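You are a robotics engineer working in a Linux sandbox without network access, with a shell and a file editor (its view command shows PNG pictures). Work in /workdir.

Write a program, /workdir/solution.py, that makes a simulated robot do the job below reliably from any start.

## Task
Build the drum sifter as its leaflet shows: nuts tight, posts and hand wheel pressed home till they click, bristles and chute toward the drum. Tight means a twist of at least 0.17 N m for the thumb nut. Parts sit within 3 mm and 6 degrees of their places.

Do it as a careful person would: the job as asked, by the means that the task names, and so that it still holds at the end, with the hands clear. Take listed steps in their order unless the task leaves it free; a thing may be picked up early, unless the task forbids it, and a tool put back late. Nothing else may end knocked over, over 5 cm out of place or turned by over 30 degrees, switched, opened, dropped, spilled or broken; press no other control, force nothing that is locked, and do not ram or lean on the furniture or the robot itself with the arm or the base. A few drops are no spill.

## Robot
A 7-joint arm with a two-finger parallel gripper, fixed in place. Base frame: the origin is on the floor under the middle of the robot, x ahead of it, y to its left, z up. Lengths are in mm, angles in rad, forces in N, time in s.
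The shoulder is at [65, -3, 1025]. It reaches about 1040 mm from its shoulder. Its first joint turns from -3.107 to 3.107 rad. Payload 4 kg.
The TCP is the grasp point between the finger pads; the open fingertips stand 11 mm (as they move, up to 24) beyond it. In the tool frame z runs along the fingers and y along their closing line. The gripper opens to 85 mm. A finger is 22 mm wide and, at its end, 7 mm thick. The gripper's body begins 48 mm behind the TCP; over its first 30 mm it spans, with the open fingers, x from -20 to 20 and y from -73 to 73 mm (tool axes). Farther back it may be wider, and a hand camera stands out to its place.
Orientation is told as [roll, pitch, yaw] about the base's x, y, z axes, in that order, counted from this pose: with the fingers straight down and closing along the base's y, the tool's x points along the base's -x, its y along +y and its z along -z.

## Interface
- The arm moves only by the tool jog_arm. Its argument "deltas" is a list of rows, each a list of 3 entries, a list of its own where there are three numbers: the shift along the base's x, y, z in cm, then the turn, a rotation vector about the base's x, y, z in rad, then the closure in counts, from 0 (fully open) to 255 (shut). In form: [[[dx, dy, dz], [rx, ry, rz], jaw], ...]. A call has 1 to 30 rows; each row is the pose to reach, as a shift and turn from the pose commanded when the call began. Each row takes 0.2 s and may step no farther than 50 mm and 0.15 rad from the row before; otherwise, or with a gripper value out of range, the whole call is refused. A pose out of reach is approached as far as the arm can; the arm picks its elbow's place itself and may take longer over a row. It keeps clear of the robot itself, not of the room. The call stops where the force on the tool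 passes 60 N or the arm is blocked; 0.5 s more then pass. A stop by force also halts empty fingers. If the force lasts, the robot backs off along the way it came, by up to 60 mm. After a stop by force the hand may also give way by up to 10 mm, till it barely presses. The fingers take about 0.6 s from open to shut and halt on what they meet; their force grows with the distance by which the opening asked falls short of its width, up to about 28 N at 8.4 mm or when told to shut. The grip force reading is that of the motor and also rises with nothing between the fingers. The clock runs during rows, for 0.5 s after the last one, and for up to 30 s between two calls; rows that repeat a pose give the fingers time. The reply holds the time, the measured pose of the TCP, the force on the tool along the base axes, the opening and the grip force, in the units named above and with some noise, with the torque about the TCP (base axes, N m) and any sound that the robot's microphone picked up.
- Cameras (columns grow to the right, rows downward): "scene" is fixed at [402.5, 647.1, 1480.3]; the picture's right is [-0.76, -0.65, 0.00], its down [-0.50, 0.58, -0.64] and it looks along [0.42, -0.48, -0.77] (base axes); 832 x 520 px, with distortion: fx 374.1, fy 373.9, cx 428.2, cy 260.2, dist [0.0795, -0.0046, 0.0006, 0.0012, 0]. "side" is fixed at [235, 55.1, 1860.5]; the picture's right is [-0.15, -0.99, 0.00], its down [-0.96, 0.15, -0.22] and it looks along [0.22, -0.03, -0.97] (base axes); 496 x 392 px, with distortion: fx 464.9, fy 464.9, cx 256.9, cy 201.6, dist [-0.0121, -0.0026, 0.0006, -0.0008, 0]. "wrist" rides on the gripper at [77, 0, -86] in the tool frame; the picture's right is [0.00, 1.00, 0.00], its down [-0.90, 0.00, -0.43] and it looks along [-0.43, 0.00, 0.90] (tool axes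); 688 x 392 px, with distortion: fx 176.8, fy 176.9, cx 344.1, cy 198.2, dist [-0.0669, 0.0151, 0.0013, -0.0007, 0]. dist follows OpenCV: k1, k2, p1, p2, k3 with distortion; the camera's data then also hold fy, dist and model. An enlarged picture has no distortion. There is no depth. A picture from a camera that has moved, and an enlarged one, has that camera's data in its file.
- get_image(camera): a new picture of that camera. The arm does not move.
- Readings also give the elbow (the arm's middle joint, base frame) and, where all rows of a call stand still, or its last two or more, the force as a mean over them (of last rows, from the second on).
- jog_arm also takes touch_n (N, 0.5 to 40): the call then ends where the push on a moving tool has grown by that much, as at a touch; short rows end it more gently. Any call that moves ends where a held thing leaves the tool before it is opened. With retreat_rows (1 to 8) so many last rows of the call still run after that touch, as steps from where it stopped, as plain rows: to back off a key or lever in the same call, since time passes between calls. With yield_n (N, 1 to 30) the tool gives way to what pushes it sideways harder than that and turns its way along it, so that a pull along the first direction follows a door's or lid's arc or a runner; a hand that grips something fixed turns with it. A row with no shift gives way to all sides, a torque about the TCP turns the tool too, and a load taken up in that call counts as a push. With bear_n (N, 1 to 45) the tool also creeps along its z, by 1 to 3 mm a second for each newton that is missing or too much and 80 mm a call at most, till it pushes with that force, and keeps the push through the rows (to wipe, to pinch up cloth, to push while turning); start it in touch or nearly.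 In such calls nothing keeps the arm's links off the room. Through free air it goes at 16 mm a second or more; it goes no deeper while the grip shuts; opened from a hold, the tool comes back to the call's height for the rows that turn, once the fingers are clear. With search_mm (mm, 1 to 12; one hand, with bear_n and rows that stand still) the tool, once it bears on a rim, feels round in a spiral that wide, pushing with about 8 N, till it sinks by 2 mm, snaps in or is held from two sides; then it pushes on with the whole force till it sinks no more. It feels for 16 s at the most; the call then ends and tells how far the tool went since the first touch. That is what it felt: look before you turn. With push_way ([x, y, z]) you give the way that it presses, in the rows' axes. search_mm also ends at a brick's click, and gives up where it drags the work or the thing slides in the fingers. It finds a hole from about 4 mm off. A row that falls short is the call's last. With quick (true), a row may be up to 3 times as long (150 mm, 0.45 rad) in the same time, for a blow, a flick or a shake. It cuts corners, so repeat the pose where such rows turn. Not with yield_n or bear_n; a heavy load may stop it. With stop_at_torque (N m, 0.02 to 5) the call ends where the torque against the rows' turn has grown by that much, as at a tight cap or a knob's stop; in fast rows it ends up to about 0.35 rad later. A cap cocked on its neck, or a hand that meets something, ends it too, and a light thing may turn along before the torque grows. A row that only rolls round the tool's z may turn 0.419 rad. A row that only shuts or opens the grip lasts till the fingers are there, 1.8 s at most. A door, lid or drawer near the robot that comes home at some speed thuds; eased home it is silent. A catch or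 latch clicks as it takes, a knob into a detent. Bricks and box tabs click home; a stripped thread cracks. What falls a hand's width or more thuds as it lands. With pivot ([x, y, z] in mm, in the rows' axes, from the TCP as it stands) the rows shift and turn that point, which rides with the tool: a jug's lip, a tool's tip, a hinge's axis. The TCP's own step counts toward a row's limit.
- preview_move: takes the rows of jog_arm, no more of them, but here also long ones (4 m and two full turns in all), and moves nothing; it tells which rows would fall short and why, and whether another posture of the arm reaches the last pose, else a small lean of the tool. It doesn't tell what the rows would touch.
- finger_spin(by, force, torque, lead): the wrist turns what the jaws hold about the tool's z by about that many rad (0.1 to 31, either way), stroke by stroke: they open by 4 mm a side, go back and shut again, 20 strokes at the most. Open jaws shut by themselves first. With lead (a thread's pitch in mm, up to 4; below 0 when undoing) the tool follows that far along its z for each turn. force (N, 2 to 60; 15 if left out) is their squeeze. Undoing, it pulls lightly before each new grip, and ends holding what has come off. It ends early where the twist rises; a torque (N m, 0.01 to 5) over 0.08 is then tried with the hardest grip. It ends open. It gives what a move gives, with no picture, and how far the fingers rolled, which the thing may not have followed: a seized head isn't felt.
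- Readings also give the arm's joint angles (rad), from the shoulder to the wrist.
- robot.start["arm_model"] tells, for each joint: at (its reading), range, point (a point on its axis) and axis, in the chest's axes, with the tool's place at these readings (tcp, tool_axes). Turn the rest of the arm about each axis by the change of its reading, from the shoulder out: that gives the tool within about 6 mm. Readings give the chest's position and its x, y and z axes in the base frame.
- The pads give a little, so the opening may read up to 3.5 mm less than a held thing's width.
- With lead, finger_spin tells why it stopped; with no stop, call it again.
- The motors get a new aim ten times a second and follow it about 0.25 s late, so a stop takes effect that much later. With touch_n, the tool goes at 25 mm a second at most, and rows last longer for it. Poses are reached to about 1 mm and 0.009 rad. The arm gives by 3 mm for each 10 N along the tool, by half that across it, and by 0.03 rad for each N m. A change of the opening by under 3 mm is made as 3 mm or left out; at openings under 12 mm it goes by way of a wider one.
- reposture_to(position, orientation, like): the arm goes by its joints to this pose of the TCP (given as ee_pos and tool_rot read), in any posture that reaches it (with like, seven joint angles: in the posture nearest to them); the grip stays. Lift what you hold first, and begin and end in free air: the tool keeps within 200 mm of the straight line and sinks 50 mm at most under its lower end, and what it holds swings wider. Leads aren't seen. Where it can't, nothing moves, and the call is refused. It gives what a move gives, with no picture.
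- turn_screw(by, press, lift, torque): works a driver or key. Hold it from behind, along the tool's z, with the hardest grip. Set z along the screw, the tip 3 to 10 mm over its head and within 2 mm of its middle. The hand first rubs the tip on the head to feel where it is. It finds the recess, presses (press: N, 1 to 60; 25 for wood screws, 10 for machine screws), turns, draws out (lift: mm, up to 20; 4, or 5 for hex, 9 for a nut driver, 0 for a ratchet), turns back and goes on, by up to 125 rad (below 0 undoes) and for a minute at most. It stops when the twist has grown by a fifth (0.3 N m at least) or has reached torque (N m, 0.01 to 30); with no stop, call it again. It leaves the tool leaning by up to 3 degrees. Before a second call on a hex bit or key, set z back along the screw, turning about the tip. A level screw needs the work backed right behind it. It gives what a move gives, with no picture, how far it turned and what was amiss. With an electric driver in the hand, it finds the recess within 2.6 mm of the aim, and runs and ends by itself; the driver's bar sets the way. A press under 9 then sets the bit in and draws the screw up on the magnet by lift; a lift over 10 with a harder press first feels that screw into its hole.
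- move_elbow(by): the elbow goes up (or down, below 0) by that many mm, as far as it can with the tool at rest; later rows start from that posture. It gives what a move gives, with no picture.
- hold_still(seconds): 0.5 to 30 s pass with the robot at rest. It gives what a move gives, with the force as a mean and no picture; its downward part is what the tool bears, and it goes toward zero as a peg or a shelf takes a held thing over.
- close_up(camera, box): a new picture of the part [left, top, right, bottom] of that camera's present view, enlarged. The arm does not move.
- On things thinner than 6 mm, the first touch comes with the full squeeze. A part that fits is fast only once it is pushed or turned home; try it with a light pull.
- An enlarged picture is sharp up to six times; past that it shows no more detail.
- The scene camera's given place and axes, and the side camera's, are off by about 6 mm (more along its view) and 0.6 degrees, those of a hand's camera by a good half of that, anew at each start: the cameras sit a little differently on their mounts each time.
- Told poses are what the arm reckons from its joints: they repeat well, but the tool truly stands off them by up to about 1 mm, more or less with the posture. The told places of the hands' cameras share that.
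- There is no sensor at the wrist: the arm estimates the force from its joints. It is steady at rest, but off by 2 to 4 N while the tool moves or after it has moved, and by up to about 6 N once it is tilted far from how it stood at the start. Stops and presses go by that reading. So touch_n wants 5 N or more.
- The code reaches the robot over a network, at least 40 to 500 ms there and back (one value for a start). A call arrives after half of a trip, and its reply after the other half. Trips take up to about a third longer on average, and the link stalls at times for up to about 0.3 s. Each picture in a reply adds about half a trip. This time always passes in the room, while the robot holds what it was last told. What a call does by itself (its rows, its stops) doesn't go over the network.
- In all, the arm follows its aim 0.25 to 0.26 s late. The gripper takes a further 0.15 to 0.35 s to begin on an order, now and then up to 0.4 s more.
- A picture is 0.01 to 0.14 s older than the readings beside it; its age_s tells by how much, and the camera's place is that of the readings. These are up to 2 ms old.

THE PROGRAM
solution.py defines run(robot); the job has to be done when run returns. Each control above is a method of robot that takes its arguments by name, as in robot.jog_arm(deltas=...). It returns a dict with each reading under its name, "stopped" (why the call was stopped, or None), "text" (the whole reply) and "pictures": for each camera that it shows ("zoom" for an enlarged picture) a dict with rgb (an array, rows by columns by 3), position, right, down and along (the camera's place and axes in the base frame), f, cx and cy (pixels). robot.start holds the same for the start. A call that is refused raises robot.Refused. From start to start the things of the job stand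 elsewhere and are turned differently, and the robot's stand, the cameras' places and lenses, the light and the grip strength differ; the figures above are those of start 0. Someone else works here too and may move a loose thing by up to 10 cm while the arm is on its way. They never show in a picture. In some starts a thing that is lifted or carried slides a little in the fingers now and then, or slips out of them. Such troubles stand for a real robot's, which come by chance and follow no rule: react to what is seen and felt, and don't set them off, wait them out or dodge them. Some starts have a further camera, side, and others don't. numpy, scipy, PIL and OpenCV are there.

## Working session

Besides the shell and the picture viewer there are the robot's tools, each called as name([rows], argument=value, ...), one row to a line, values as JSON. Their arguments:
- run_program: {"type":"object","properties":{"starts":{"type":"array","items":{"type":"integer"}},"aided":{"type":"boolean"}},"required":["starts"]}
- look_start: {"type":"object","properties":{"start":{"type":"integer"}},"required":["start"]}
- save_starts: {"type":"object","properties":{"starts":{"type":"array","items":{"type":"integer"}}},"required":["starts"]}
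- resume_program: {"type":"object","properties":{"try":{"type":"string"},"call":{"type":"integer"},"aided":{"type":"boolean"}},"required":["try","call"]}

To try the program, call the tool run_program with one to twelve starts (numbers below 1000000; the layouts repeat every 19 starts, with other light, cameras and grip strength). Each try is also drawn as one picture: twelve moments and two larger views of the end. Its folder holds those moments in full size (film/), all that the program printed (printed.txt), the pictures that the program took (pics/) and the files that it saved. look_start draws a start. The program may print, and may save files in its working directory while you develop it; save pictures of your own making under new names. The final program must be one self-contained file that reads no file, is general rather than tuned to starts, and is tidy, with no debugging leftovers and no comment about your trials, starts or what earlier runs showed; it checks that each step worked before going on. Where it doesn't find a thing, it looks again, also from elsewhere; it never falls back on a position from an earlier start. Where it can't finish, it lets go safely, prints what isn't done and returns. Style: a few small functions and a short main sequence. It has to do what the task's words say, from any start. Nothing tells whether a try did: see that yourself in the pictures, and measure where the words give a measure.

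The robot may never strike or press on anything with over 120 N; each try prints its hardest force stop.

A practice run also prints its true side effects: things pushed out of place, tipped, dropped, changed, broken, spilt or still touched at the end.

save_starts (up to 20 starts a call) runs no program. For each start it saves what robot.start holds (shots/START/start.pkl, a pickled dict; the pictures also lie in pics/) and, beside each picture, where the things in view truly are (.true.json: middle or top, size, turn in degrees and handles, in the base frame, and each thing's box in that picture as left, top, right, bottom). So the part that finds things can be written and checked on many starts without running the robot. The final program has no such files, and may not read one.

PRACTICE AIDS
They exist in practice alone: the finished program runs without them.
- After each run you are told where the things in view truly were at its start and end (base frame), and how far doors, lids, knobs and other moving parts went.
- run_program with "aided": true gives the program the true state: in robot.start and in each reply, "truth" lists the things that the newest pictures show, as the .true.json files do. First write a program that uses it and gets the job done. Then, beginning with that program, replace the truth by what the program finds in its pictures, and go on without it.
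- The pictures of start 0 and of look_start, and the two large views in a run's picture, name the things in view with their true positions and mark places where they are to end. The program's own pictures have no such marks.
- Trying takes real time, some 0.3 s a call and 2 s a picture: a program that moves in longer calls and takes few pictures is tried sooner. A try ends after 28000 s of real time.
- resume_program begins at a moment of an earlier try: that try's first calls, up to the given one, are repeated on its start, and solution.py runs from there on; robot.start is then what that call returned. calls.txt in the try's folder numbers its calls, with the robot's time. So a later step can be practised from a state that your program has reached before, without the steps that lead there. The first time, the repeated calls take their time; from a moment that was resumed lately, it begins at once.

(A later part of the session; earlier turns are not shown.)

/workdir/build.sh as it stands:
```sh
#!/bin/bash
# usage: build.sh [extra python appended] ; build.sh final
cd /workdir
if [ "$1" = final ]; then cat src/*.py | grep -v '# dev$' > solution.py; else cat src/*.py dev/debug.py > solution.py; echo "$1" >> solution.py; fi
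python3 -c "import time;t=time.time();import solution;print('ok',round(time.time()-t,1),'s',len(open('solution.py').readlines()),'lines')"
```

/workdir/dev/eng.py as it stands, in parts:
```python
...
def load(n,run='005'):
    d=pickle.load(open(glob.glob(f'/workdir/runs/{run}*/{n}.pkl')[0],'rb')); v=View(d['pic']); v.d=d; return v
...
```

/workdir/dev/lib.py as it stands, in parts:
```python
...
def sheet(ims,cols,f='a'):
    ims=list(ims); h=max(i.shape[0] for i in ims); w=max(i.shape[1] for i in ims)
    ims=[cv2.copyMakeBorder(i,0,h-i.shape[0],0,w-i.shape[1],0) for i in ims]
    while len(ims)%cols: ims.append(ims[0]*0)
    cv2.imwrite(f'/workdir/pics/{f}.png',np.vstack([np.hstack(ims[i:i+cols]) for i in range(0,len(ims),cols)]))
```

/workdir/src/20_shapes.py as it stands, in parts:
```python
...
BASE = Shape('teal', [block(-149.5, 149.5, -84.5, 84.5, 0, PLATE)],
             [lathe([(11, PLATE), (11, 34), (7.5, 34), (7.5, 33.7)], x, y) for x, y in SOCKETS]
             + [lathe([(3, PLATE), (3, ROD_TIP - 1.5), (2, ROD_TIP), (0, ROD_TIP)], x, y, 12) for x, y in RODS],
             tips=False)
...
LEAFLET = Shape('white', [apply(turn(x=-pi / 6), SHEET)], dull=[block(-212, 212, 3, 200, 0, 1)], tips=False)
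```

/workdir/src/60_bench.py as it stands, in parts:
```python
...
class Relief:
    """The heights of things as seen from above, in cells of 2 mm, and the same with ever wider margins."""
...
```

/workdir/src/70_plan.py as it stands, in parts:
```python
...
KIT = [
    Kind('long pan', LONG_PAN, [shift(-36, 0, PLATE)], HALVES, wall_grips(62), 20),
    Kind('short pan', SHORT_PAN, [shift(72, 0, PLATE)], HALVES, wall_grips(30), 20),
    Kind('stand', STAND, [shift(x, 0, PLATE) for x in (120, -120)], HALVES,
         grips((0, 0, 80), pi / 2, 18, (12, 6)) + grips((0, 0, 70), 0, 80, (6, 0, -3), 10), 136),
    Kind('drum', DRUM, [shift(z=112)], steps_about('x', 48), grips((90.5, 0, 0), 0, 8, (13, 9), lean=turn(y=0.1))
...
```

```bash
cd /workdir; cat src/70_plan.py src/80_job.py dev/debug.py
```

```text
# ---------------------------------------------------------------- the kit, and ways to take its parts

Grip = namedtuple('Grip', 'tool width cost')
Plan = namedtuple('Plan', 'cost pose grip goal')


def grips(centre, yaw, width, depths, cost=0, lean=np.eye(4)):
    """Tool poses at a part: pads on both sides of centre, the tips so deep past it, at all angles about the pads' axis."""
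    frames = product(shift(*centre) @ turn(z=yaw) @ lean @ steps_about('y', 24) @ DOWN, steps_about('z', 2))
    return [Grip(frame @ shift(z=depth - fingertip(width)), width, cost + 2 * k)
            for frame in frames for k, depth in enumerate(depths)]


def wall_grips(half_length):
    return [grip for centre, yaw in [((0, 47.7, 22), 0), ((half_length - 2.3, 0, 22), -pi / 2)]
            for grip in grips(centre, yaw, 3, (10,), lean=turn(x=-0.133))]


def fits_hand(shape, grip):
    """Whether only the pads touch the part."""
    points, boxes = apply(inv(grip.tool), shape.cloud)[:, None], hand_boxes(grip.width + 2)
    return not ((points > boxes[:, ::2]) & (points < boxes[:, 1::2])).all(2).any()


class Kind:
    """A kind of part: its places on the base, the turns that leave it alike, its grips and its way in."""

    def __init__(self, name, shape, places, twins, grips, entry, way=-UP):
        self.name, self.shape, self.places, self.twins, self.entry, self.way = name, shape, places, twins, entry, way
        self.grips = [grip for grip in grips if fits_hand(shape, grip)]


class Part(Thing):
    def __init__(self, kind, place):
        super().__init__(kind.shape)
        self.kind, self.place, self.fast = kind, place, False


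HALVES, ROUND = steps_about('z', 2), steps_about('z', 24)
KIT = [
    Kind('long pan', LONG_PAN, [shift(-36, 0, PLATE)], HALVES, wall_grips(62), 20),
    Kind('short pan', SHORT_PAN, [shift(72, 0, PLATE)], HALVES, wall_grips(30), 20),
    Kind('stand', STAND, [shift(x, 0, PLATE) for x in (120, -120)], HALVES,
         grips((0, 0, 80), pi / 2, 18, (12, 6)) + grips((0, 0, 70), 0, 80, (6, 0, -3), 10), 136),
    Kind('drum', DRUM, [shift(z=112)], steps_about('x', 48), grips((90.5, 0, 0), 0, 8, (13, 9), lean=turn(y=0.1))
         + grips((-90.5, 0, 0), 0, 8, (13, 9), 3, turn(y=-0.1)), 22),
    Kind('keeper', KEEPER, [shift(x, 0, 118) for x in (120, -120)], about(shift(z=6), product(HALVES, RESTS[:2])),
         grips((0, 0, 6), pi / 2, 18, (2.5, 0, -2)) + grips((0, 0, 6), 0, 80, (2.5, 0, -2), 10), 35),
    Kind('nut', NUT, [shift(x, y, 130) for x, y in RODS], ROUND, grips((0, 0, 10), 0, 22, (5, 2.5, 0.5)), 23),
    Kind('wheel', WHEEL, [shift(141, 0, 112) @ turn(y=pi / 2)], ROUND, grips((0, 0, 16), 0, 46.5, (8, 5, 2)), 31,
         np.array([-1.0, 0, 0])),
    Kind('post', POST, [shift(x, y, PLATE) for x, y in SOCKETS], ROUND,
         grips((0, 0, 110), 0, 14, (20, 12, 4)) + grips((0, 0, 80), 0, 14, (0, -2.5), 10), 28),
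    Kind('brush', BRUSH, [shift(0, 68, 157.5)], about(shift(z=9), steps_about('y', 2)),
         grips((0, -13, 9), 0, 44, (5.5, 3, 0)), 22),
    Kind('hopper', HOPPER, [shift(-108, 0, 167.5)], np.eye(4)[None],
         grips((0, 0, 26), 0, 58, (12, 6)) + grips((0, 0, 26), pi / 2, 56, (12, 6)), 22)]


def reach_costs(bench, relief, poses, grips, gap, rise):
    """The cost of taking each grip at the best of the part's poses, and the index of that pose."""
    tools = product(poses, [grip.tool for grip in grips])
    widths = np.tile([grip.width for grip in grips], len(poses))
    lean = np.arccos(-tools[:, 2, 2].clip(-1, 1))
    costs = 8 * lean ** 2 + 200 * (lean > 1.07)
    for measure in (bench.awkward, lambda T: bench.awkward(shift(z=rise) @ T)):
        if (costs < 200).any():
            costs[costs < 200] += measure(tools[costs < 200]) / 2
    for width in set(widths[costs < 100]):
        chosen = (widths == width) & (costs < 100)
        points = np.concatenate([hand(min(width + 2 * gap, OPEN)).cloud, hand(width).cloud[:400]])
        costs[chosen] += relief.crowding(tools[chosen], points)
    costs = costs.reshape(len(poses), -1)
    return costs.min(0), costs.argmin(0)


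def plan(bench, part, goals, grips):
    """The best grip to take the part from where it is to one of the goals."""
    relief, poses = bench.relief(part), part.pose @ part.kind.twins
    taking, pose = reach_costs(bench, relief, poses, grips, 6, 90)
    leaving, goal = reach_costs(bench, relief, goals, grips, 3.5, part.kind.entry)
    costs = taking + leaving + [grip.cost for grip in grips]
    best = costs.argmin()
    return Plan(costs[best], poses[pose[best]], grips[best], goals[goal[best]])


def plan_fitting(bench, part):
    """Nuts are turned about the tool's axis, and the wide grip would catch a keeper's stand."""
    suits = {NUT: lambda grip: grip.tool[2, 2] < -0.99, KEEPER: lambda grip: grip.width < 40}.get(part.shape, bool)
    return plan(bench, part, bench.base.pose @ part.place @ part.kind.twins, list(filter(suits, part.kind.grips)))


def plan_parking(bench, part, spot):
    """To a clear spot on the table, as upright as it can be set down."""
    plans = []
    for rest in RESTS:
        rest = shift(*spot[:2], bench.table - lowest(part.shape, rest)) @ shift(*-middles(part.shape, rest)[:2]) @ rest
        found = plan(bench, part, about(shift(*spot), ROUND) @ rest, part.kind.grips)
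        plans.append(found._replace(cost=found.cost + 35 * (1 - (rest @ part.kind.twins)[:, 2, 2].max())))
    return min(plans, key=lambda found: found.cost)


# ---------------------------------------------------------------- the job

def offset(bench, part):
    """How far the part is from its place: across its way in, short along it, and by angle."""
    poses = inv(bench.base.pose) @ part.pose @ part.kind.twins
    axis = {NUT: 2, POST: 2, WHEEL: 2, DRUM: 0}.get(part.shape)
    angles = norm(rotvec(inv(part.place) @ poses), axis=1) if axis is None else np.arccos(
        (poses[:, :3, axis] @ part.place[:3, axis]).clip(-1, 1))
    error = middles(part.shape, part.place) - middles(part.shape, poses[angles.argmin()])
    short = error @ part.kind.way
    return norm(error - short * part.kind.way), short, angles.min()


def seated(bench, part):
    across, short, angle = offset(bench, part)
    log('offset', part.kind.name, across, short, angle, part.fast)  # dev
    return np.hypot(across, short) < 3 and angle < 0.1 and (part.fast or part.shape not in FASTENED)


def holding(bench, width):
    return abs(bench.arm.width - width + 1) < 4 and bench.arm.width > 1.5


def pick(bench, part, move):
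    """Checks from right above that the part is still there, and grips it."""
    arm, shape = bench.arm, part.shape
    arm.grip(move.grip.width + 12)
    bench.travel(shift(z=60) @ move.pose @ move.grip.tool @ shift(z=-25))
    view = bench.glance(part, part.middle, shape.radius + 35)
    pose = refine(shape, move.pose, [view], [1.5, 1.5, 0.3, 0, 0, 1 / shape.radius], reaches=(8, 4, 2))
    log_found(part, [(pose, support(shape, pose, [view]))], [view], 'hover')  # dev
    if support(shape, pose, [view]) < 0.28:
        return False
    part.pose, tool = pose, pose @ move.grip.tool
    if arm.slide(tool @ shift(z=-25), 15, touch_n=10) and arm.slide(tool, 5, touch_n=8):
        arm.grip(0)
        if holding(bench, move.grip.width):
            bench.held, bench.hold = part, shift(y=-place_of(inv(arm.pose) @ tool)[1]) @ inv(arm.pose) @ pose
            return True
    release(bench, move.grip.width + 5)
    return False


def release(bench, width):
    """Opens a little and backs off."""
    arm = bench.arm
    if bench.held:
        bench.held.pose, bench.held = arm.pose @ bench.hold, None
    arm.grip(width + 7)
    arm.follow([*line(arm.pose, arm.pose @ shift(z=-30), 10), shift(z=20) @ arm.pose @ shift(z=-30)])


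def measure_hold(bench, view, width):
    """How the held part sits between the pads; it may have slid or swung."""
    part, tool = bench.held, bench.arm.pose
    pads = tool @ shift(z=fingertip(width) - 8)
    tries = [(refine(part.shape, part.pose, [view], [1.5, 0.5, 1, 0.01, 0.015, 0.01], pads, (8, 4, 2)), 1)]
    for step in product([shift(z=z) for z in (0, 6, 12)], [turn(y=a) for a in (-0.15, 0, 0.15)]):
        start = about(pads, step) @ part.pose
        tries.append((refine(part.shape, start, [view], [3, 0.7, 4, 0.03, 0.1, 0.03], pads, (14, 8, 4, 2)), 0.92))
    scores = [weight * support(part.shape, pose, [view]) for pose, weight in tries]
    log_hold(bench, tries, scores, view)  # dev
    if max(scores) > 0.2:
        bench.hold = inv(tool) @ tries[np.argmax(scores)][0]


def track_base(bench, view):
    """Follows the base, and all that is on it, where it has been pushed a little."""
    base = refine(BASE, bench.base.pose, [view], [2, 2, 0, 0, 0, 0.008], bench.base.pose, (10, 6, 3, 2))
    log_found(bench.base, [(base, support(BASE, base, [view]))], [view], 'track')  # dev
    for part in bench.parts:
        if part.pose is not None and part is not bench.held and offset(bench, part)[0] < 6:
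            part.pose = base @ inv(bench.base.pose) @ part.pose
    bench.base.pose = base


def align(bench, goal, width):
    """Brings the held part before its place, by a picture of both; goal is in the base's axes. Returns the tool's target."""
    arm, part = bench.arm, bench.held
    back = shift(*-bench.base.pose[:3, :3] @ part.kind.way * part.kind.entry)
    for attempt in range(3):
        target = bench.base.pose @ goal @ inv(bench.hold)
        arm.slide(back @ target, 5) if attempt else bench.travel(back @ target)
        if not holding(bench, width):
            return None
        point = (place_of(arm.pose) + middles(part.shape, bench.base.pose @ goal)) / 2
        track_base(bench, bench.glance(bench.base, point, 200))
        measure_hold(bench, bench.glance(part, middles(part.shape, arm.pose @ bench.hold), part.shape.radius + 15), width)
        change = inv(target) @ bench.base.pose @ goal @ inv(bench.hold)
        log('change', change)  # dev
        if norm(place_of(change)) < 2.5 and norm(rotvec(change)) < 0.04:
            break
    arm.slide(back @ target @ change, 5)
    return target @ change


def advance(arm, target, way, force, step=2.5):
    """Goes on along the way till it touches; tells how far short of the target it is."""
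    arm.slide(shift(*way * 4) @ target, step, touch_n=force)
    return (place_of(target) - place_of(arm.pose)) @ way


def lay(bench, part, target, way):
    """Lowers the part; where it catches, feels for the way on."""
    arm = bench.arm
    for _ in range(3):
        if advance(arm, target, way, 7) < 2.5:
            return True
        arm.feel(way, 9, 3)
        target = shift(*way * ((place_of(target) - place_of(arm.pose)) @ way)) @ arm.pose
    return advance(arm, target, way, 7) < 2.5


def click(bench, part, target, way):
    """Presses the part home till it clicks."""
    for force in (8, 12, 16):
        short = advance(bench.arm, target, way, force, 2)
        part.fast = part.fast or 'snap' in bench.arm.text or 'click' in bench.arm.text
        if part.fast or short > 10:
            break
    return part.fast


def screw(bench, part, target, way):
    """Sets the nut on its thread and spins it tight."""
    arm = bench.arm
    if advance(arm, target, way, 5, 1.5) > 14:
        return False
    for _ in range(4):
        arm.note(arm.robot.finger_spin(by=21, force=20, torque=0.25, lead=1.5))
        if 'twist' in arm.text:
            part.fast = True
            break
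    bench.held, part.pose = None, bench.base.pose @ part.place
    return True


FASTENED = {NUT: screw, WHEEL: click, POST: click}


def fit_in(bench, part, move, started):
    """Puts the held part in its place; started tells that it is already part of the way in."""
    arm, goal, way = bench.arm, inv(bench.base.pose) @ move.goal, bench.base.pose[:3, :3] @ part.kind.way
    for attempt in range(3):
        if started and not attempt:
            target = shift(*way * offset(bench, part)[1]) @ arm.pose
        else:
            arm.slide(shift(*-way * part.kind.entry) @ target, 5, touch_n=8) if attempt else None
            target = align(bench, goal, move.grip.width)
        if target is None:
            return False
        if FASTENED.get(part.shape, lay)(bench, part, target, way):
            return True
    arm.slide(shift(*-way * part.kind.entry) @ target, 5, touch_n=8)
    return False


def park(bench, goal, width):
    """Sets the held part down on the table."""
    bench.travel(shift(z=25) @ goal @ inv(bench.hold))
    if holding(bench, width):
        measure_hold(bench, bench.glance(bench.held, middles(bench.held.shape, bench.arm.pose @ bench.hold), 60), width)
        advance(bench.arm, shift(z=-3) @ goal @ inv(bench.hold), -UP, 5, 1.5)


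def install(bench, part, spot):
    """Brings one part to its place, by way of the clear spot where no one grip will do."""
    for _ in range(8):
        if not bench.locate(part):
            return False
        if seated(bench, part):
            return True
        across, short, angle = offset(bench, part)
        started = across < 4 and short < part.kind.entry and angle < 0.2
        move = plan_fitting(bench, part)
        direct = move.cost < 90
        log_plan(part, move)  # dev
        if not direct:
            move = plan_parking(bench, part, spot)
            log_plan(part, move)  # dev
        if move.cost > 180:
            return False
        if not pick(bench, part, move):
            continue
        if not started:
            bench.arm.slide(shift(z=35) @ bench.arm.pose, 8)
        if not direct:
            park(bench, move.goal, move.grip.width)
        elif not fit_in(bench, part, move, started) and holding(bench, move.grip.width):
            upright = shift(*spot[:2], bench.table - lowest(part.shape, move.goal @ np.diag([1, 1, 1, 0])))
            park(bench, upright @ shift(*-place_of(move.goal)) @ move.goal, move.grip.width)
        if bench.held and not holding(bench, move.grip.width):
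            part.pose, bench.held = bench.arm.pose @ bench.hold, None
            part.pose = shift(z=bench.table - lowest(part.shape, part.pose)) @ part.pose
            log('LOST', part.kind.name, part.pose)  # dev
        release(bench, move.grip.width)
    return False


def run(robot):
    bench = Bench(Arm(robot))
    pictures = bench.sweep()
    if not bench.find_base(pictures):
        print('Not done: the base was not found.')
        return
    bench.parts = [Part(kind, place) for kind in KIT for place in kind.places]
    bench.find_parts(pictures, sorted(bench.parts, key=lambda part: -part.shape.radius * (part.shape is not POST)))
    keep_survey(bench, pictures)  # dev
    spot = bench.parts[0].middle
    if LIMIT == 0: return  # dev
    for part in bench.parts:
        log('==== PART', part.kind.name, part.place); note_time()  # dev
        if not install(bench, part, spot):
            print(f'Not done: the {part.kind.name} and all after it.')
            break
    bench.arm.slide(shift(z=1050 - bench.arm.pose[2, 3]) @ bench.arm.pose, 40)
    finish_log(bench)  # dev


# ---- development aids
import pickle, time, traceback, re
LIMIT = 99
_L = dict(n=0, t=0, lines=[], t0=time.time(), ims=[], quiet=False)
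def _f(a):
    if isinstance(a, np.ndarray) and a.shape == (4, 4):
        return '<%.1f %.1f %.1f | %.3f %.3f %.3f>' % (*a[:3, 3], *rotvec(a))
    if isinstance(a, (float, np.floating)): return '%.3g' % a
    if isinstance(a, np.ndarray): return str(a.round(1).tolist())
    return str(a)
def log(*a):
    with open('log.txt', 'a') as f: f.write('%5.0f ' % _L['t'] + ' '.join(map(_f, a)) + '\n')
def note_time(): log('real', round(time.time() - _L['t0']))
def log_reply(r):
    _L['t'] = r['time_s']; _L['n'] += 1
    ex = [l for l in r['text'].split('\n') if l and not l.startswith(('time_s', 'ee_pos', 'tool_rot', 'force:', 'moment:', 'gripper_width', 'grip_force', 'joint', 'elbow', 'chest', 'mean force'))]
    who = [f.name for f in traceback.extract_stack()[-7:-2] if f.name not in ('follow', 'run', 'install', 'slide')][-2:]
    log('  .', '/'.join(who), r['ee_pos'], 'F', r['force'], 'w', r['gripper_width'], ' '.join(ex).replace('; the commanded pose is now the measured one', '')[:230] if _L['n'] > 1 else '')
def _draw(v, pairs, tag):
    im = np.ascontiguousarray(v.rgb[:, :, ::-1])
    for (sh, T), col in zip(pairs, [(0, 255, 0), (0, 0, 255), (255, 0, 255)]):
        if T is None: continue
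        for u in outline(sh, v, inv(v.camera) @ T)[1]: cv2.circle(im, tuple(np.round(u * 16).astype(int)), 9, col, -1, cv2.LINE_AA, 4)
    k = len(_L['ims']); _L['ims'].append(k)
    cv2.putText(im, f'{k} {tag}', (3, 18), 0, .65, (0, 0, 0), 4); cv2.putText(im, f'{k} {tag}', (3, 18), 0, .65, (255, 255, 255), 1)
    cv2.imwrite('d%03d.jpg' % k, im, [cv2.IMWRITE_JPEG_QUALITY, 88])
    return k
def _name(t): return t.kind.name if hasattr(t, 'kind') else 'base'
def _slim(v): return dict(rgb=v.rgb, f=v.f, middle=v.middle, told=v.told, camera=v.camera, screens=v.screens.astype('f4'))
def log_found(thing, found, views, reach):
    best = max(found[::-1], key=lambda f: f[1]); ks = []
    if reach:
        ks = [_draw(v, [(thing.shape, best[0])], '%s %s %.2f' % (_name(thing), _f(reach), best[1])) for v in views]
        pickle.dump(dict(name=_name(thing), was=thing.pose, found=found, views=[_slim(v) for v in views]), open('v%03d.pkl' % ks[0], 'wb'))
    d = '' if thing.pose is None or best[0] is None else middles(thing.shape, best[0]) - thing.middle
    log('found', _name(thing), reach, [round(float(f[1]), 2) for f in found], best[0], 'moved', d, 'pics', ks)
def log_hold(bench, tries, scores, view):
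    b = int(np.argmax(scores)); tool = bench.arm.pose
    k = _draw(view, [(bench.held.shape, tries[b][0])], 'hold %s %.2f' % (_name(bench.held), scores[b]))
    pickle.dump(dict(name=_name(bench.held), was=bench.held.pose, found=tries, tool=tool, views=[_slim(view)]), open('v%03d.pkl' % k, 'wb'))
    log('hold', b, '%.2f/%.2f' % (scores[0], max(scores[1:])), 'in tool', inv(tool) @ tries[b][0] @ inv(bench.hold), 'pics', k)
def log_plan(part, m):
    a, b = m.pose @ m.grip.tool, m.goal @ m.grip.tool
    log('plan', m.cost, 'w', m.grip.width, 'gc', m.grip.cost, 'lean', np.degrees(np.arccos(-np.clip([a[2, 2], b[2, 2]], -1, 1))), 'q', posture(np.array([a, b]))[:, 2:])
def keep(name, views): pickle.dump([_slim(v) for v in views], open(name + '.pkl', 'wb'))
def keep_survey(bench, pictures):
    pickle.dump(dict(pictures=pictures, mount=bench.mount, wood=bench.wood, base=bench.base.pose, leaflet=bench.leaflet.pose, clutter=bench.clutter.astype('u1'), camera=bench.arm.camera,
                     parts=[(p.kind.name, p.pose) for p in bench.parts]), open('survey.pkl', 'wb'))
def finish_log(bench): note_time(); print('robot s', round(_L['t']), 'real', round(time.time() - _L['t0']))
```

run_program(starts=[3,5])

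```text
start 3: the program ran to its end; ended at 86 s after 62 calls; force stops 0; side effects: none; picture: runs/015_start3/film.png
truly, at the start (base frame, mm): long catch pan middle [384.0, 230.0, 755.0], turned 128.0 degrees; short catch pan middle [392.0, 93.0, 755.0], turned -97.0 degrees; drum stand middle [605.0, 505.0, 799.0], turned -90.0 degrees; axle keeper middle [420.0, 579.0, 746.0], turned 1.0 degrees; drum stand middle [605.0, 455.0, 799.0], turned -90.0 degrees; axle keeper middle [606.0, 384.0, 755.0], turned -157.0 degrees; mesh drum middle [376.0, -145.0, 802.0], turned 180.0 degrees; drum brush middle [559.0, -103.0, 758.0], turned -88.0 degrees; feed hopper middle [397.0, 402.0, 787.0], turned -2.0 degrees; thumb nut middle [784.0, 458.0, 747.0], turned 146.0 degrees; thumb nut middle [725.0, 418.0, 747.0], turned 113.0 degrees; thumb nut middle [534.0, 449.0, 756.0], turned 81.0 degrees; thumb nut middle [328.0, 399.0, 747.0], turned 114.0 degrees; hand wheel middle [747.0, -289.0, 752.0], turned 38.0 degrees; metal post middle [663.0, -48.0, 824.0], turned -88.0 degrees; metal post middle [665.0, -98.0, 824.0], turned -88.0 degrees
truly, at the end (base frame, mm): long catch pan middle [384.0, 230.0, 755.0], turned 128.0 degrees; short catch pan middle [392.0, 93.0, 755.0], turned -97.0 degrees; drum stand middle [605.0, 505.0, 799.0], turned -90.0 degrees; axle keeper middle [420.0, 579.0, 746.0], turned 1.0 degrees; drum stand middle [605.0, 455.0, 799.0], turned -90.0 degrees; axle keeper middle [606.0, 384.0, 755.0], turned -157.0 degrees; mesh drum middle [376.0, -145.0, 802.0], turned 180.0 degrees; drum brush middle [559.0, -103.0, 758.0], turned -88.0 degrees; feed hopper middle [397.0, 402.0, 787.0], turned -2.0 degrees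; thumb nut middle [784.0, 458.0, 747.0], turned 146.0 degrees; thumb nut middle [725.0, 418.0, 747.0], turned 113.0 degrees; thumb nut middle [534.0, 449.0, 756.0], turned 81.0 degrees; thumb nut middle [328.0, 399.0, 747.0], turned 114.0 degrees; hand wheel middle [747.0, -289.0, 752.0], turned 38.0 degrees; metal post middle [663.0, -48.0, 824.0], turned -88.0 degrees; metal post middle [665.0, -98.0, 824.0], turned -88.0 degrees

start 5: the program ran to its end; ended at 99 s after 61 calls; force stops 0; side effects: none; picture: runs/015_start5/film.png
truly, at the start (base frame, mm): long catch pan middle [356.0, 91.0, 755.0], turned 173.0 degrees; short catch pan middle [365.0, -56.0, 755.0], turned -76.0 degrees; drum stand middle [544.0, 341.0, 799.0], turned -93.0 degrees; axle keeper middle [590.0, 459.0, 746.0], turned -63.0 degrees; drum stand middle [541.0, 292.0, 799.0], turned -93.0 degrees; axle keeper middle [443.0, 332.0, 755.0], turned 72.0 degrees; mesh drum middle [344.0, -281.0, 802.0], turned -176.0 degrees; drum brush middle [497.0, -278.0, 758.0], turned -91.0 degrees; feed hopper middle [284.0, 306.0, 784.0], turned -157.0 degrees; thumb nut middle [363.0, 444.0, 747.0], turned 130.0 degrees; thumb nut middle [502.0, 463.0, 747.0], turned -130.0 degrees; thumb nut middle [708.0, 423.0, 747.0], turned 137.0 degrees; thumb nut middle [489.0, 414.0, 747.0], turned 161.0 degrees; hand wheel middle [684.0, -182.0, 752.0], turned 102.0 degrees; metal post middle [603.0, -229.0, 824.0], turned -91.0 degrees; metal post middle [603.0, -279.0, 824.0], turned -91.0 degrees
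truly, at the end (base frame, mm): long catch pan middle [356.0, 91.0, 755.0], turned 173.0 degrees; short catch pan middle [365.0, -56.0, 755.0], turned -76.0 degrees; drum stand middle [544.0, 341.0, 799.0], turned -93.0 degrees; axle keeper middle [590.0, 459.0, 746.0], turned -63.0 degrees; drum stand middle [541.0, 292.0, 799.0], turned -93.0 degrees; axle keeper middle [443.0, 332.0, 755.0], turned 72.0 degrees; mesh drum middle [344.0, -281.0, 802.0], turned -176.0 degrees; drum brush middle [497.0, -278.0, 758.0], turned -91.0 degrees; feed hopper middle [284.0, 306.0, 784.0], turned -157.0 degrees; thumb nut middle [363.0, 444.0, 747.0], turned 130.0 degrees; thumb nut middle [502.0, 463.0, 747.0], turned -130.0 degrees; thumb nut middle [708.0, 423.0, 747.0], turned 137.0 degrees; thumb nut middle [489.0, 414.0, 747.0], turned 161.0 degrees; hand wheel middle [684.0, -182.0, 752.0], turned 102.0 degrees; metal post middle [603.0, -229.0, 824.0], turned -91.0 degrees; metal post middle [603.0, -279.0, 824.0], turned -91.0 degrees
```

```bash
cd /workdir; grep -v '   \.' runs/015_start3/log.txt; echo; grep -v '   \.' runs/015_start5/log.txt; ls runs/015_start3 | head -20; cat dev/lib.py
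```

```text
   43 coarse <2.1 0.9 1.9 | -0.004 0.003 0.002> <576.7 145.9 739.3 | 0.000 0.000 -1.569>
   86 fine <2.1 0.4 1.9 | -0.005 0.003 0.002> <576.4 145.8 739.3 | 0.000 0.000 -1.569>
   86 found drum None [0.6] <378.5 -132.8 800.8 | 0.000 0.000 -1.574> moved  pics []
   86 found long pan None [0.66] <385.4 230.5 738.0 | 0.000 0.000 2.245> moved  pics []
   86 found brush None [0.67] <575.2 -101.6 747.1 | 0.044 -0.046 -1.525> moved  pics []
   86 found hopper None [0.73] <398.2 402.5 785.8 | 0.000 -0.000 -0.040> moved  pics []
   86 found stand None [0.61] <605.8 456.1 748.6 | 0.000 -0.000 1.574> moved  pics []
   86 found stand None [0.66] <605.9 506.2 848.2 | -2.226 2.217 -0.000> moved  pics []
   86 found short pan None [0.68] <394.3 93.4 738.4 | -0.000 -0.000 -1.692> moved  pics []
   86 found keeper None [0.67] <420.5 579.8 738.8 | 0.000 -0.000 0.014> moved  pics []
   86 found keeper None [0.58] <603.6 383.8 754.0 | -0.184 0.900 0.390> moved  pics []
   86 found wheel None [0.51] <748.2 -286.9 740.9 | -0.000 -0.000 2.718> moved  pics []
   86 found nut None [0.76] <535.0 449.9 748.4 | 0.000 -0.000 -2.548> moved  pics []
   86 found nut None [0.73] <726.8 419.7 738.7 | -0.000 0.000 -2.862> moved  pics []
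   86 found nut None [0.7] <785.6 460.3 738.3 | -0.000 0.000 -2.776> moved  pics []
   86 found nut None [0.56] <328.7 399.4 738.8 | -0.000 0.000 -2.021> moved  pics []
   86 found post None [0.63] <666.9 -96.3 748.1 | -0.000 -0.000 1.121> moved  pics []
   86 found post None [0.63] <669.3 -146.3 747.4 | -0.000 -0.000 2.103> moved  pics []
   86 found post None [0.61] <671.8 -196.4 747.1 | 0.000 0.000 0.551> moved  pics []
   86 found post None [0.51] <664.7 -46.4 747.7 | 0.000 -0.000 0.054> moved  pics []

   50 coarse <-0.8 2.0 -6.8 | 0.001 0.003 0.001> <524.7 -5.0 737.7 | 0.000 0.000 -1.573>
   99 fine <-0.3 2.2 -7.3 | 0.001 0.001 0.001> <524.2 -4.9 739.2 | 0.000 0.000 -1.573>
   99 found drum None [0.52] <342.4 -268.9 801.0 | 0.000 0.000 -1.508> moved  pics []
   99 found long pan None [0.61] <355.7 91.8 738.4 | -0.000 0.000 -0.129> moved  pics []
   99 found brush None [0.65] <509.0 -279.0 747.5 | 0.000 0.000 -1.584> moved  pics []
   99 found hopper None [0.73] <283.9 306.6 782.7 | 0.276 -0.031 -2.739> moved  pics []
   99 found stand None [0.64] <541.2 292.0 848.6 | -2.159 2.282 0.000> moved  pics []
   99 found stand None [0.66] <544.0 341.9 848.1 | -2.281 -2.160 -0.000> moved  pics []
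   99 found short pan None [0.66] <364.0 -55.5 738.1 | 0.000 0.000 -1.320> moved  pics []
   99 found keeper None [0.78] <443.2 332.6 748.4 | 0.000 0.000 1.260> moved  pics []
   99 found keeper None [0.63] <590.6 459.7 738.4 | -0.000 -0.000 2.038> moved  pics []
   99 found wheel None [0.48] <683.0 -181.6 741.5 | 0.078 -0.025 -2.359> moved  pics []
   99 found nut None [0.79] <707.8 423.4 740.5 | -0.000 0.000 -2.817> moved  pics []
   99 found nut None [0.76] <501.8 463.7 740.1 | 0.000 0.000 -1.942> moved  pics []
   99 found nut None [0.75] <363.1 445.2 739.7 | 0.000 0.000 -1.252> moved  pics []
   99 found nut None [0.74] <488.5 418.3 740.2 | -0.018 0.347 -2.789> moved  pics []
   99 found post None [0.66] <602.7 -229.1 747.8 | 0.000 -0.000 0.136> moved  pics []
   99 found post None [0.63] <601.4 -329.3 747.4 | 0.000 0.000 0.413> moved  pics []
   99 found post None [0.63] <600.4 -379.1 748.0 | 0.000 -0.000 -1.711> moved  pics []
   99 found post None [0.45] <601.9 -279.2 747.9 | 0.000 -0.000 0.469> moved  pics []
calib.pkl
calls.txt
film
film.png
log.txt
pics
printed.txt
solution.py
survey.pkl
import glob,pickle,json,time,sys
for _f in sorted(glob.glob('/workdir/src/*.py')): exec(compile(open(_f).read(),_f,'exec'))
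np.set_printoptions(precision=3,suppress=True,linewidth=170)
D=pi/180
import os
os.system('rm -f /workdir/pics/a.png')
def survey_of(s,mount=np.eye(4)):
    d=pickle.load(open(f'/workdir/sv/{s}.pkl','rb')); P=[v['pic'] for v in d['views']]; w=wood_of(P); return [View(p,mount,w) for p in P]
def truth_of(s):
    T={}
    for f in glob.glob(f'/workdir/shots/{s%19}/pics/*.true.json'):
        for t in json.load(open(f))['things']: T[(t['name'],tuple(t['centre']))]=t
    return [T[k] for k in sorted(T)]
NAMES={'long catch pan':LONG_PAN,'short catch pan':SHORT_PAN,'drum stand':STAND,'axle keeper':KEEPER,'mesh drum':DRUM,'drum brush':BRUSH,'feed hopper':HOPPER,'thumb nut':NUT,'hand wheel':WHEEL,'metal post':POST}
def draw(v,pairs,k=1,col=(255,255,0)):
    im=cv2.resize(v.rgb[:,:,::-1],None,fx=k,fy=k,interpolation=cv2.INTER_CUBIC)
    for sh,T in pairs:
        for u in (outline(sh,v,inv(v.camera)@T)[1]+.5)*k-.5: cv2.circle(im,tuple(np.round(u*16).astype(int)),int(8*k**.5),col,-1,cv2.LINE_AA,4)
    return im
def crop(v,sh,T,size=(330,260),kmax=4,pad=30):
    uv=np.clip(v.pixels(apply(inv(v.camera)@T,sh.corners)),0,v.rgb.shape[1::-1]); c=(uv.max(0)+uv.min(0))/2; ext=np.ptp(uv,axis=0)+pad
    k=min(size[0]/ext[0],size[1]/ext[1],kmax); return cv2.getRectSubPix(draw(v,[(sh,T)],k),size,tuple(c*k))
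def label(im,t): cv2.putText(im,t,(3,14),0,.45,(0,0,0),3); cv2.putText(im,t,(3,14),0,.45,(255,255,255),1); return im
def sheet(ims,cols,f='a'):
    ims=list(ims); h=max(i.shape[0] for i in ims); w=max(i.shape[1] for i in ims)
    ims=[cv2.copyMakeBorder(i,0,h-i.shape[0],0,w-i.shape[1],0) for i in ims]
    while len(ims)%cols: ims.append(ims[0]*0)
    cv2.imwrite(f'/workdir/pics/{f}.png',np.vstack([np.hstack(ims[i:i+cols]) for i in range(0,len(ims),cols)]))
```

View /workdir/runs/015_start3/film.png

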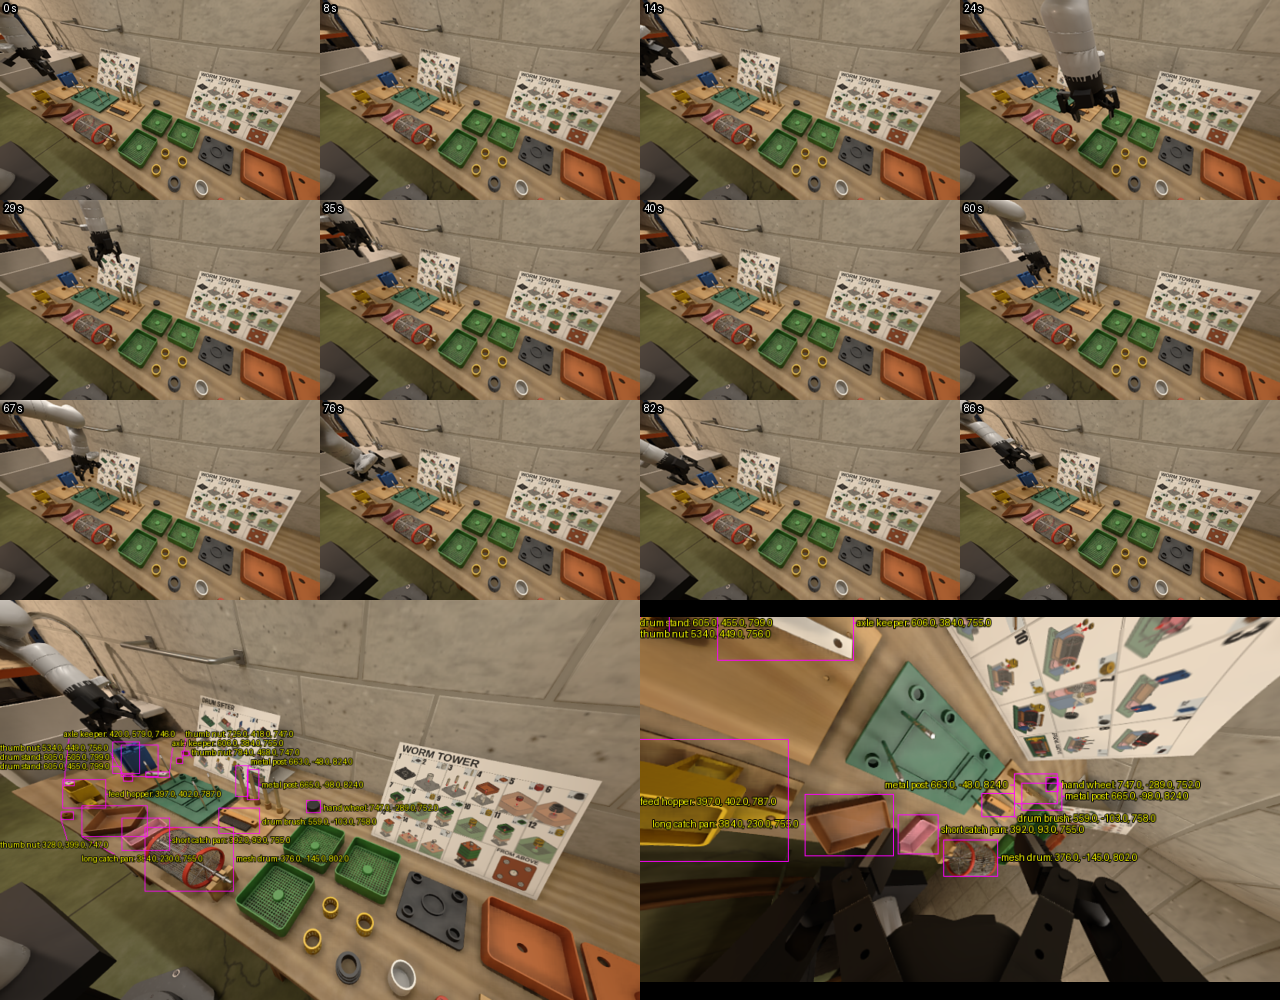

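```bash
cd /workdir/dev; cat > rel.py <<'E'
from lib import *
ims=[]
for r in sys.argv[1:]:
    d=pickle.load(open(f'/workdir/runs/{r}/survey.pkl','rb'))
    K={k.name:k.shape for k in KIT}
    th=[(BASE,d['base']),(LEAFLET,d['leaflet'])]+[(K[n],T) for n,T in d['parts'] if T is not None]
    R=Relief(th,d['base'][2,3],d['clutter'].astype('f4'))
    h=R.maps[0]-d['base'][2,3]; c=d['clutter'].astype('f4')
    im=np.dstack([np.clip(h*2+60*(h>1),0,255),np.clip(c*3+40*(c>0),0,255),np.clip(c*3+40*(c>0),0,255)]).astype('u1')
    im=np.ascontiguousarray(im[200:850,330:720].transpose(1,0,2)[::-1,::-1])
    ims.append(cv2.resize(im,None,fx=1.4,fy=1.4))
sheet(ims,1)
E
OMP_NUM_THREADS=1 python3 rel.py 015_start3 015_start5
```

```text
(no output)
```

View /workdir/pics/a.png

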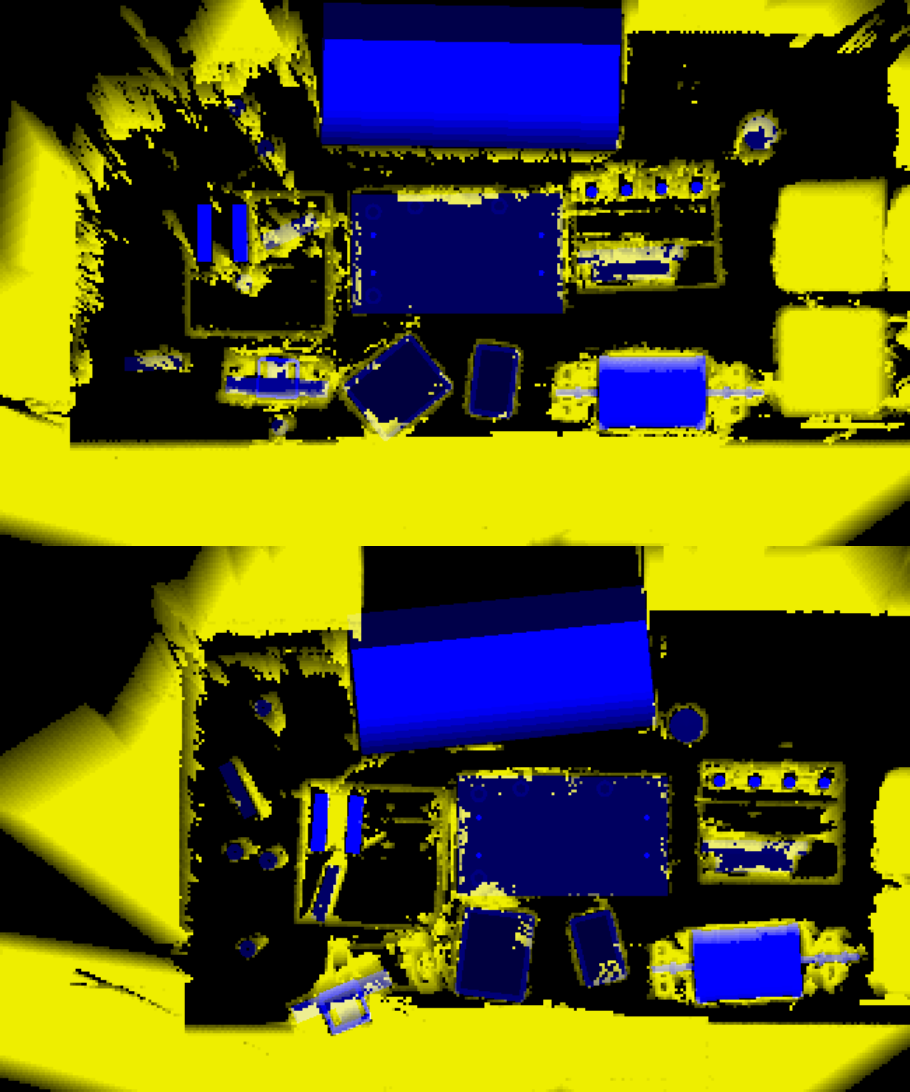

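```bash
cd /workdir; ./build.sh ''
```

```text
ok 1.6 s 1216 lines
```

run_program(starts=[3,5,12])

```text
start 3: the program ran to its end; ended at 630 s after 308 calls; force stops 7, the hardest at 74 N; side effects: none; picture: runs/016_start3/film.png
truly, at the start (base frame, mm): long catch pan middle [384.0, 230.0, 755.0], turned 128.0 degrees; short catch pan middle [392.0, 93.0, 755.0], turned -97.0 degrees; drum stand middle [605.0, 505.0, 799.0], turned -90.0 degrees; axle keeper middle [420.0, 579.0, 746.0], turned 1.0 degrees; drum stand middle [605.0, 455.0, 799.0], turned -90.0 degrees; axle keeper middle [606.0, 384.0, 755.0], turned -157.0 degrees; mesh drum middle [376.0, -145.0, 802.0], turned 180.0 degrees; drum brush middle [559.0, -103.0, 758.0], turned -88.0 degrees; feed hopper middle [397.0, 402.0, 787.0], turned -2.0 degrees; thumb nut middle [784.0, 458.0, 747.0], turned 146.0 degrees; thumb nut middle [725.0, 418.0, 747.0], turned 113.0 degrees; thumb nut middle [534.0, 449.0, 756.0], turned 81.0 degrees; thumb nut middle [328.0, 399.0, 747.0], turned 114.0 degrees; hand wheel middle [747.0, -289.0, 752.0], turned 38.0 degrees; metal post middle [663.0, -48.0, 824.0], turned -88.0 degrees; metal post middle [665.0, -98.0, 824.0], turned -88.0 degrees
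truly, at the end (base frame, mm): long catch pan middle [578.0, 181.0, 773.0], turned 91.0 degrees; short catch pan middle [580.0, 75.0, 773.0], turned 91.0 degrees; drum stand middle [581.0, 26.0, 808.0], turned -89.0 degrees; axle keeper middle [420.0, 579.0, 746.0], turned 1.0 degrees; drum stand middle [576.0, 266.0, 808.0], turned -89.0 degrees; axle keeper middle [638.0, -13.0, 749.0], turned 99.0 degrees; mesh drum middle [579.0, 136.0, 852.0], turned -179.0 degrees; drum brush middle [560.0, -104.0, 758.0], turned -88.0 degrees; feed hopper middle [397.0, 402.0, 787.0], turned -2.0 degrees; thumb nut middle [784.0, 458.0, 747.0], turned 146.0 degrees; thumb nut middle [725.0, 418.0, 747.0], turned 113.0 degrees; thumb nut middle [534.0, 449.0, 756.0], turned 81.0 degrees; thumb nut middle [328.0, 399.0, 747.0], turned 114.0 degrees; hand wheel middle [747.0, -289.0, 752.0], turned 38.0 degrees; metal post middle [664.0, -49.0, 824.0], turned -88.0 degrees; metal post middle [671.0, -101.0, 824.0], turned -89.0 degrees
Not done: the keeper and all after it.
robot s 630 real 719

start 5: the program ran to its end; ended at 681 s after 330 calls; force stops 0; side effects: none; picture: runs/016_start5/film.png
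truly, at the start (base frame, mm): long catch pan middle [356.0, 91.0, 755.0], turned 173.0 degrees; short catch pan middle [365.0, -56.0, 755.0], turned -76.0 degrees; drum stand middle [544.0, 341.0, 799.0], turned -93.0 degrees; axle keeper middle [590.0, 459.0, 746.0], turned -63.0 degrees; drum stand middle [541.0, 292.0, 799.0], turned -93.0 degrees; axle keeper middle [443.0, 332.0, 755.0], turned 72.0 degrees; mesh drum middle [344.0, -281.0, 802.0], turned -176.0 degrees; drum brush middle [497.0, -278.0, 758.0], turned -91.0 degrees; feed hopper middle [284.0, 306.0, 784.0], turned -157.0 degrees; thumb nut middle [363.0, 444.0, 747.0], turned 130.0 degrees; thumb nut middle [502.0, 463.0, 747.0], turned -130.0 degrees; thumb nut middle [708.0, 423.0, 747.0], turned 137.0 degrees; thumb nut middle [489.0, 414.0, 747.0], turned 161.0 degrees; hand wheel middle [684.0, -182.0, 752.0], turned 102.0 degrees; metal post middle [603.0, -229.0, 824.0], turned -91.0 degrees; metal post middle [603.0, -279.0, 824.0], turned -91.0 degrees
truly, at the end (base frame, mm): long catch pan middle [525.0, 31.0, 773.0], turned 90.0 degrees; short catch pan middle [525.0, -77.0, 774.0], turned 90.0 degrees; drum stand middle [524.0, 115.0, 808.0], turned -89.0 degrees; axle keeper middle [356.0, 92.0, 746.0], turned 165.0 degrees; drum stand middle [525.0, -126.0, 808.0], turned -90.0 degrees; axle keeper middle [525.0, -125.0, 864.0], turned 90.0 degrees; mesh drum middle [525.0, -16.0, 852.0], turned -180.0 degrees; drum brush middle [497.0, -278.0, 758.0], turned -91.0 degrees; feed hopper middle [284.0, 306.0, 784.0], turned -157.0 degrees; thumb nut middle [363.0, 444.0, 747.0], turned 130.0 degrees; thumb nut middle [502.0, 463.0, 747.0], turned -130.0 degrees; thumb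 nut middle [708.0, 423.0, 747.0], turned 137.0 degrees; thumb nut middle [489.0, 414.0, 747.0], turned 161.0 degrees; hand wheel middle [684.0, -182.0, 752.0], turned 102.0 degrees; metal post middle [603.0, -229.0, 824.0], turned -91.0 degrees; metal post middle [603.0, -279.0, 824.0], turned -91.0 degrees
Not done: the keeper and all after it.
robot s 681 real 680

start 12: the program crashed; ended at 224 s after 117 calls; force stops 0; side effects: none; picture: runs/016_start12/film.png
truly, at the start (base frame, mm): long catch pan middle [350.0, 228.0, 755.0], turned -11.0 degrees; short catch pan middle [346.0, 91.0, 755.0], turned -105.0 degrees; drum stand middle [541.0, 519.0, 799.0], turned -85.0 degrees; axle keeper middle [588.0, 354.0, 755.0], turned 83.0 degrees; drum stand middle [546.0, 469.0, 799.0], turned -85.0 degrees; axle keeper middle [446.0, 383.0, 755.0], turned 74.0 degrees; mesh drum middle [341.0, -132.0, 802.0], turned -172.0 degrees; drum brush middle [483.0, -100.0, 758.0], turned -91.0 degrees; feed hopper middle [332.0, 444.0, 787.0], turned -8.0 degrees; thumb nut middle [722.0, 429.0, 747.0], turned -152.0 degrees; thumb nut middle [508.0, 588.0, 747.0], turned 6.0 degrees; thumb nut middle [665.0, 381.0, 747.0], turned -77.0 degrees; thumb nut middle [395.0, 611.0, 747.0], turned -164.0 degrees; hand wheel middle [464.0, -261.0, 752.0], turned 175.0 degrees; metal post middle [590.0, -52.0, 824.0], turned -91.0 degrees; metal post middle [589.0, -102.0, 824.0], turned -91.0 degrees
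truly, at the end (base frame, mm): long catch pan middle [524.0, 182.0, 773.0], turned -90.0 degrees; short catch pan middle [524.0, 74.0, 773.0], turned 90.0 degrees; drum stand middle [541.0, 519.0, 799.0], turned -85.0 degrees; axle keeper middle [588.0, 354.0, 755.0], turned 83.0 degrees; drum stand middle [546.0, 469.0, 799.0], turned -85.0 degrees; axle keeper middle [446.0, 383.0, 755.0], turned 74.0 degrees; mesh drum middle [341.0, -132.0, 802.0], turned -172.0 degrees; drum brush middle [483.0, -100.0, 758.0], turned -91.0 degrees; feed hopper middle [332.0, 444.0, 787.0], turned -8.0 degrees; thumb nut middle [722.0, 429.0, 747.0], turned -152.0 degrees; thumb nut middle [508.0, 588.0, 747.0], turned 6.0 degrees; thumb nut middle [665.0, 381.0, 747.0], turned -77.0 degrees; thumb nut middle [395.0, 611.0, 747.0], turned -164.0 degrees; hand wheel middle [464.0, -261.0, 752.0], turned 175.0 degrees; metal post middle [590.0, -52.0, 824.0], turned -91.0 degrees; metal post middle [589.0, -102.0, 824.0], turned -91.0 degrees
Traceback (most recent call last):
  File "solution.py", line 1160, in run
    if not install(bench, part, spot):
           ~~~~~~~^^^^^^^^^^^^^^^^^^^
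  File "solution.py", line 1116, in install
    if not bench.locate(part):
           ~~~~~~~~~~~~^^^^^^
  File "solution.py", line 837, in locate
    pose, score = self.seek(thing, self.circle(thing, 2, max(190, 1.6 * radius), radius + 35), radius + 40)
                  ~~~~~~~~~^^^^^^^^^^^^^^^^^^^^^^^^^^^^^^^^^^^^^^^^^^^^^^^^^^^^^^^^^^^^^^^^^^^^^^^^^^^^^^^^
  File "solution.py", line 810, in seek
    found.append(settle(thing.shape, thing.pose, views))
                 ~~~~~~^^^^^^^^^^^^^^^^^^^^^^^^^^^^^^^^
  File "solution.py", line 486, in settle
    free = refine(shape, T, views, [4, 4, 4] + [4 / shape.radius * shape.tips] * 2 + [4 / shape.radius])
  File "solution.py", line 381, in refine
    x = fit([(shape, view) for view in views], lambda x: np.array(eyes) @ (nudge(x) @ inner), spread, reaches)
  File "solution.py", line 356, in fit
    seen = [(k, view, *outline(shape, view, M)) for k, ((shape, view), M) in enumerate(zip(sightings, place(x)))]
                                                                                                      ~~~~~^^^
  File "solution.py", line 381, in <lambda>
    x = fit([(shape, view) for view in views], lambda x: np.array(eyes) @ (nudge(x) @ inner), spread, reaches)
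                                                         ~~~~~~~~~~~~~~~^~~~~~~~~~~~~~~~~~~~
ValueError: matmul: Input operand 1 has a mismatch in its core dimension 0, with gufunc signature (n?,k),(k,m?)->(n?,m?) (size 4 is different from 0)
```

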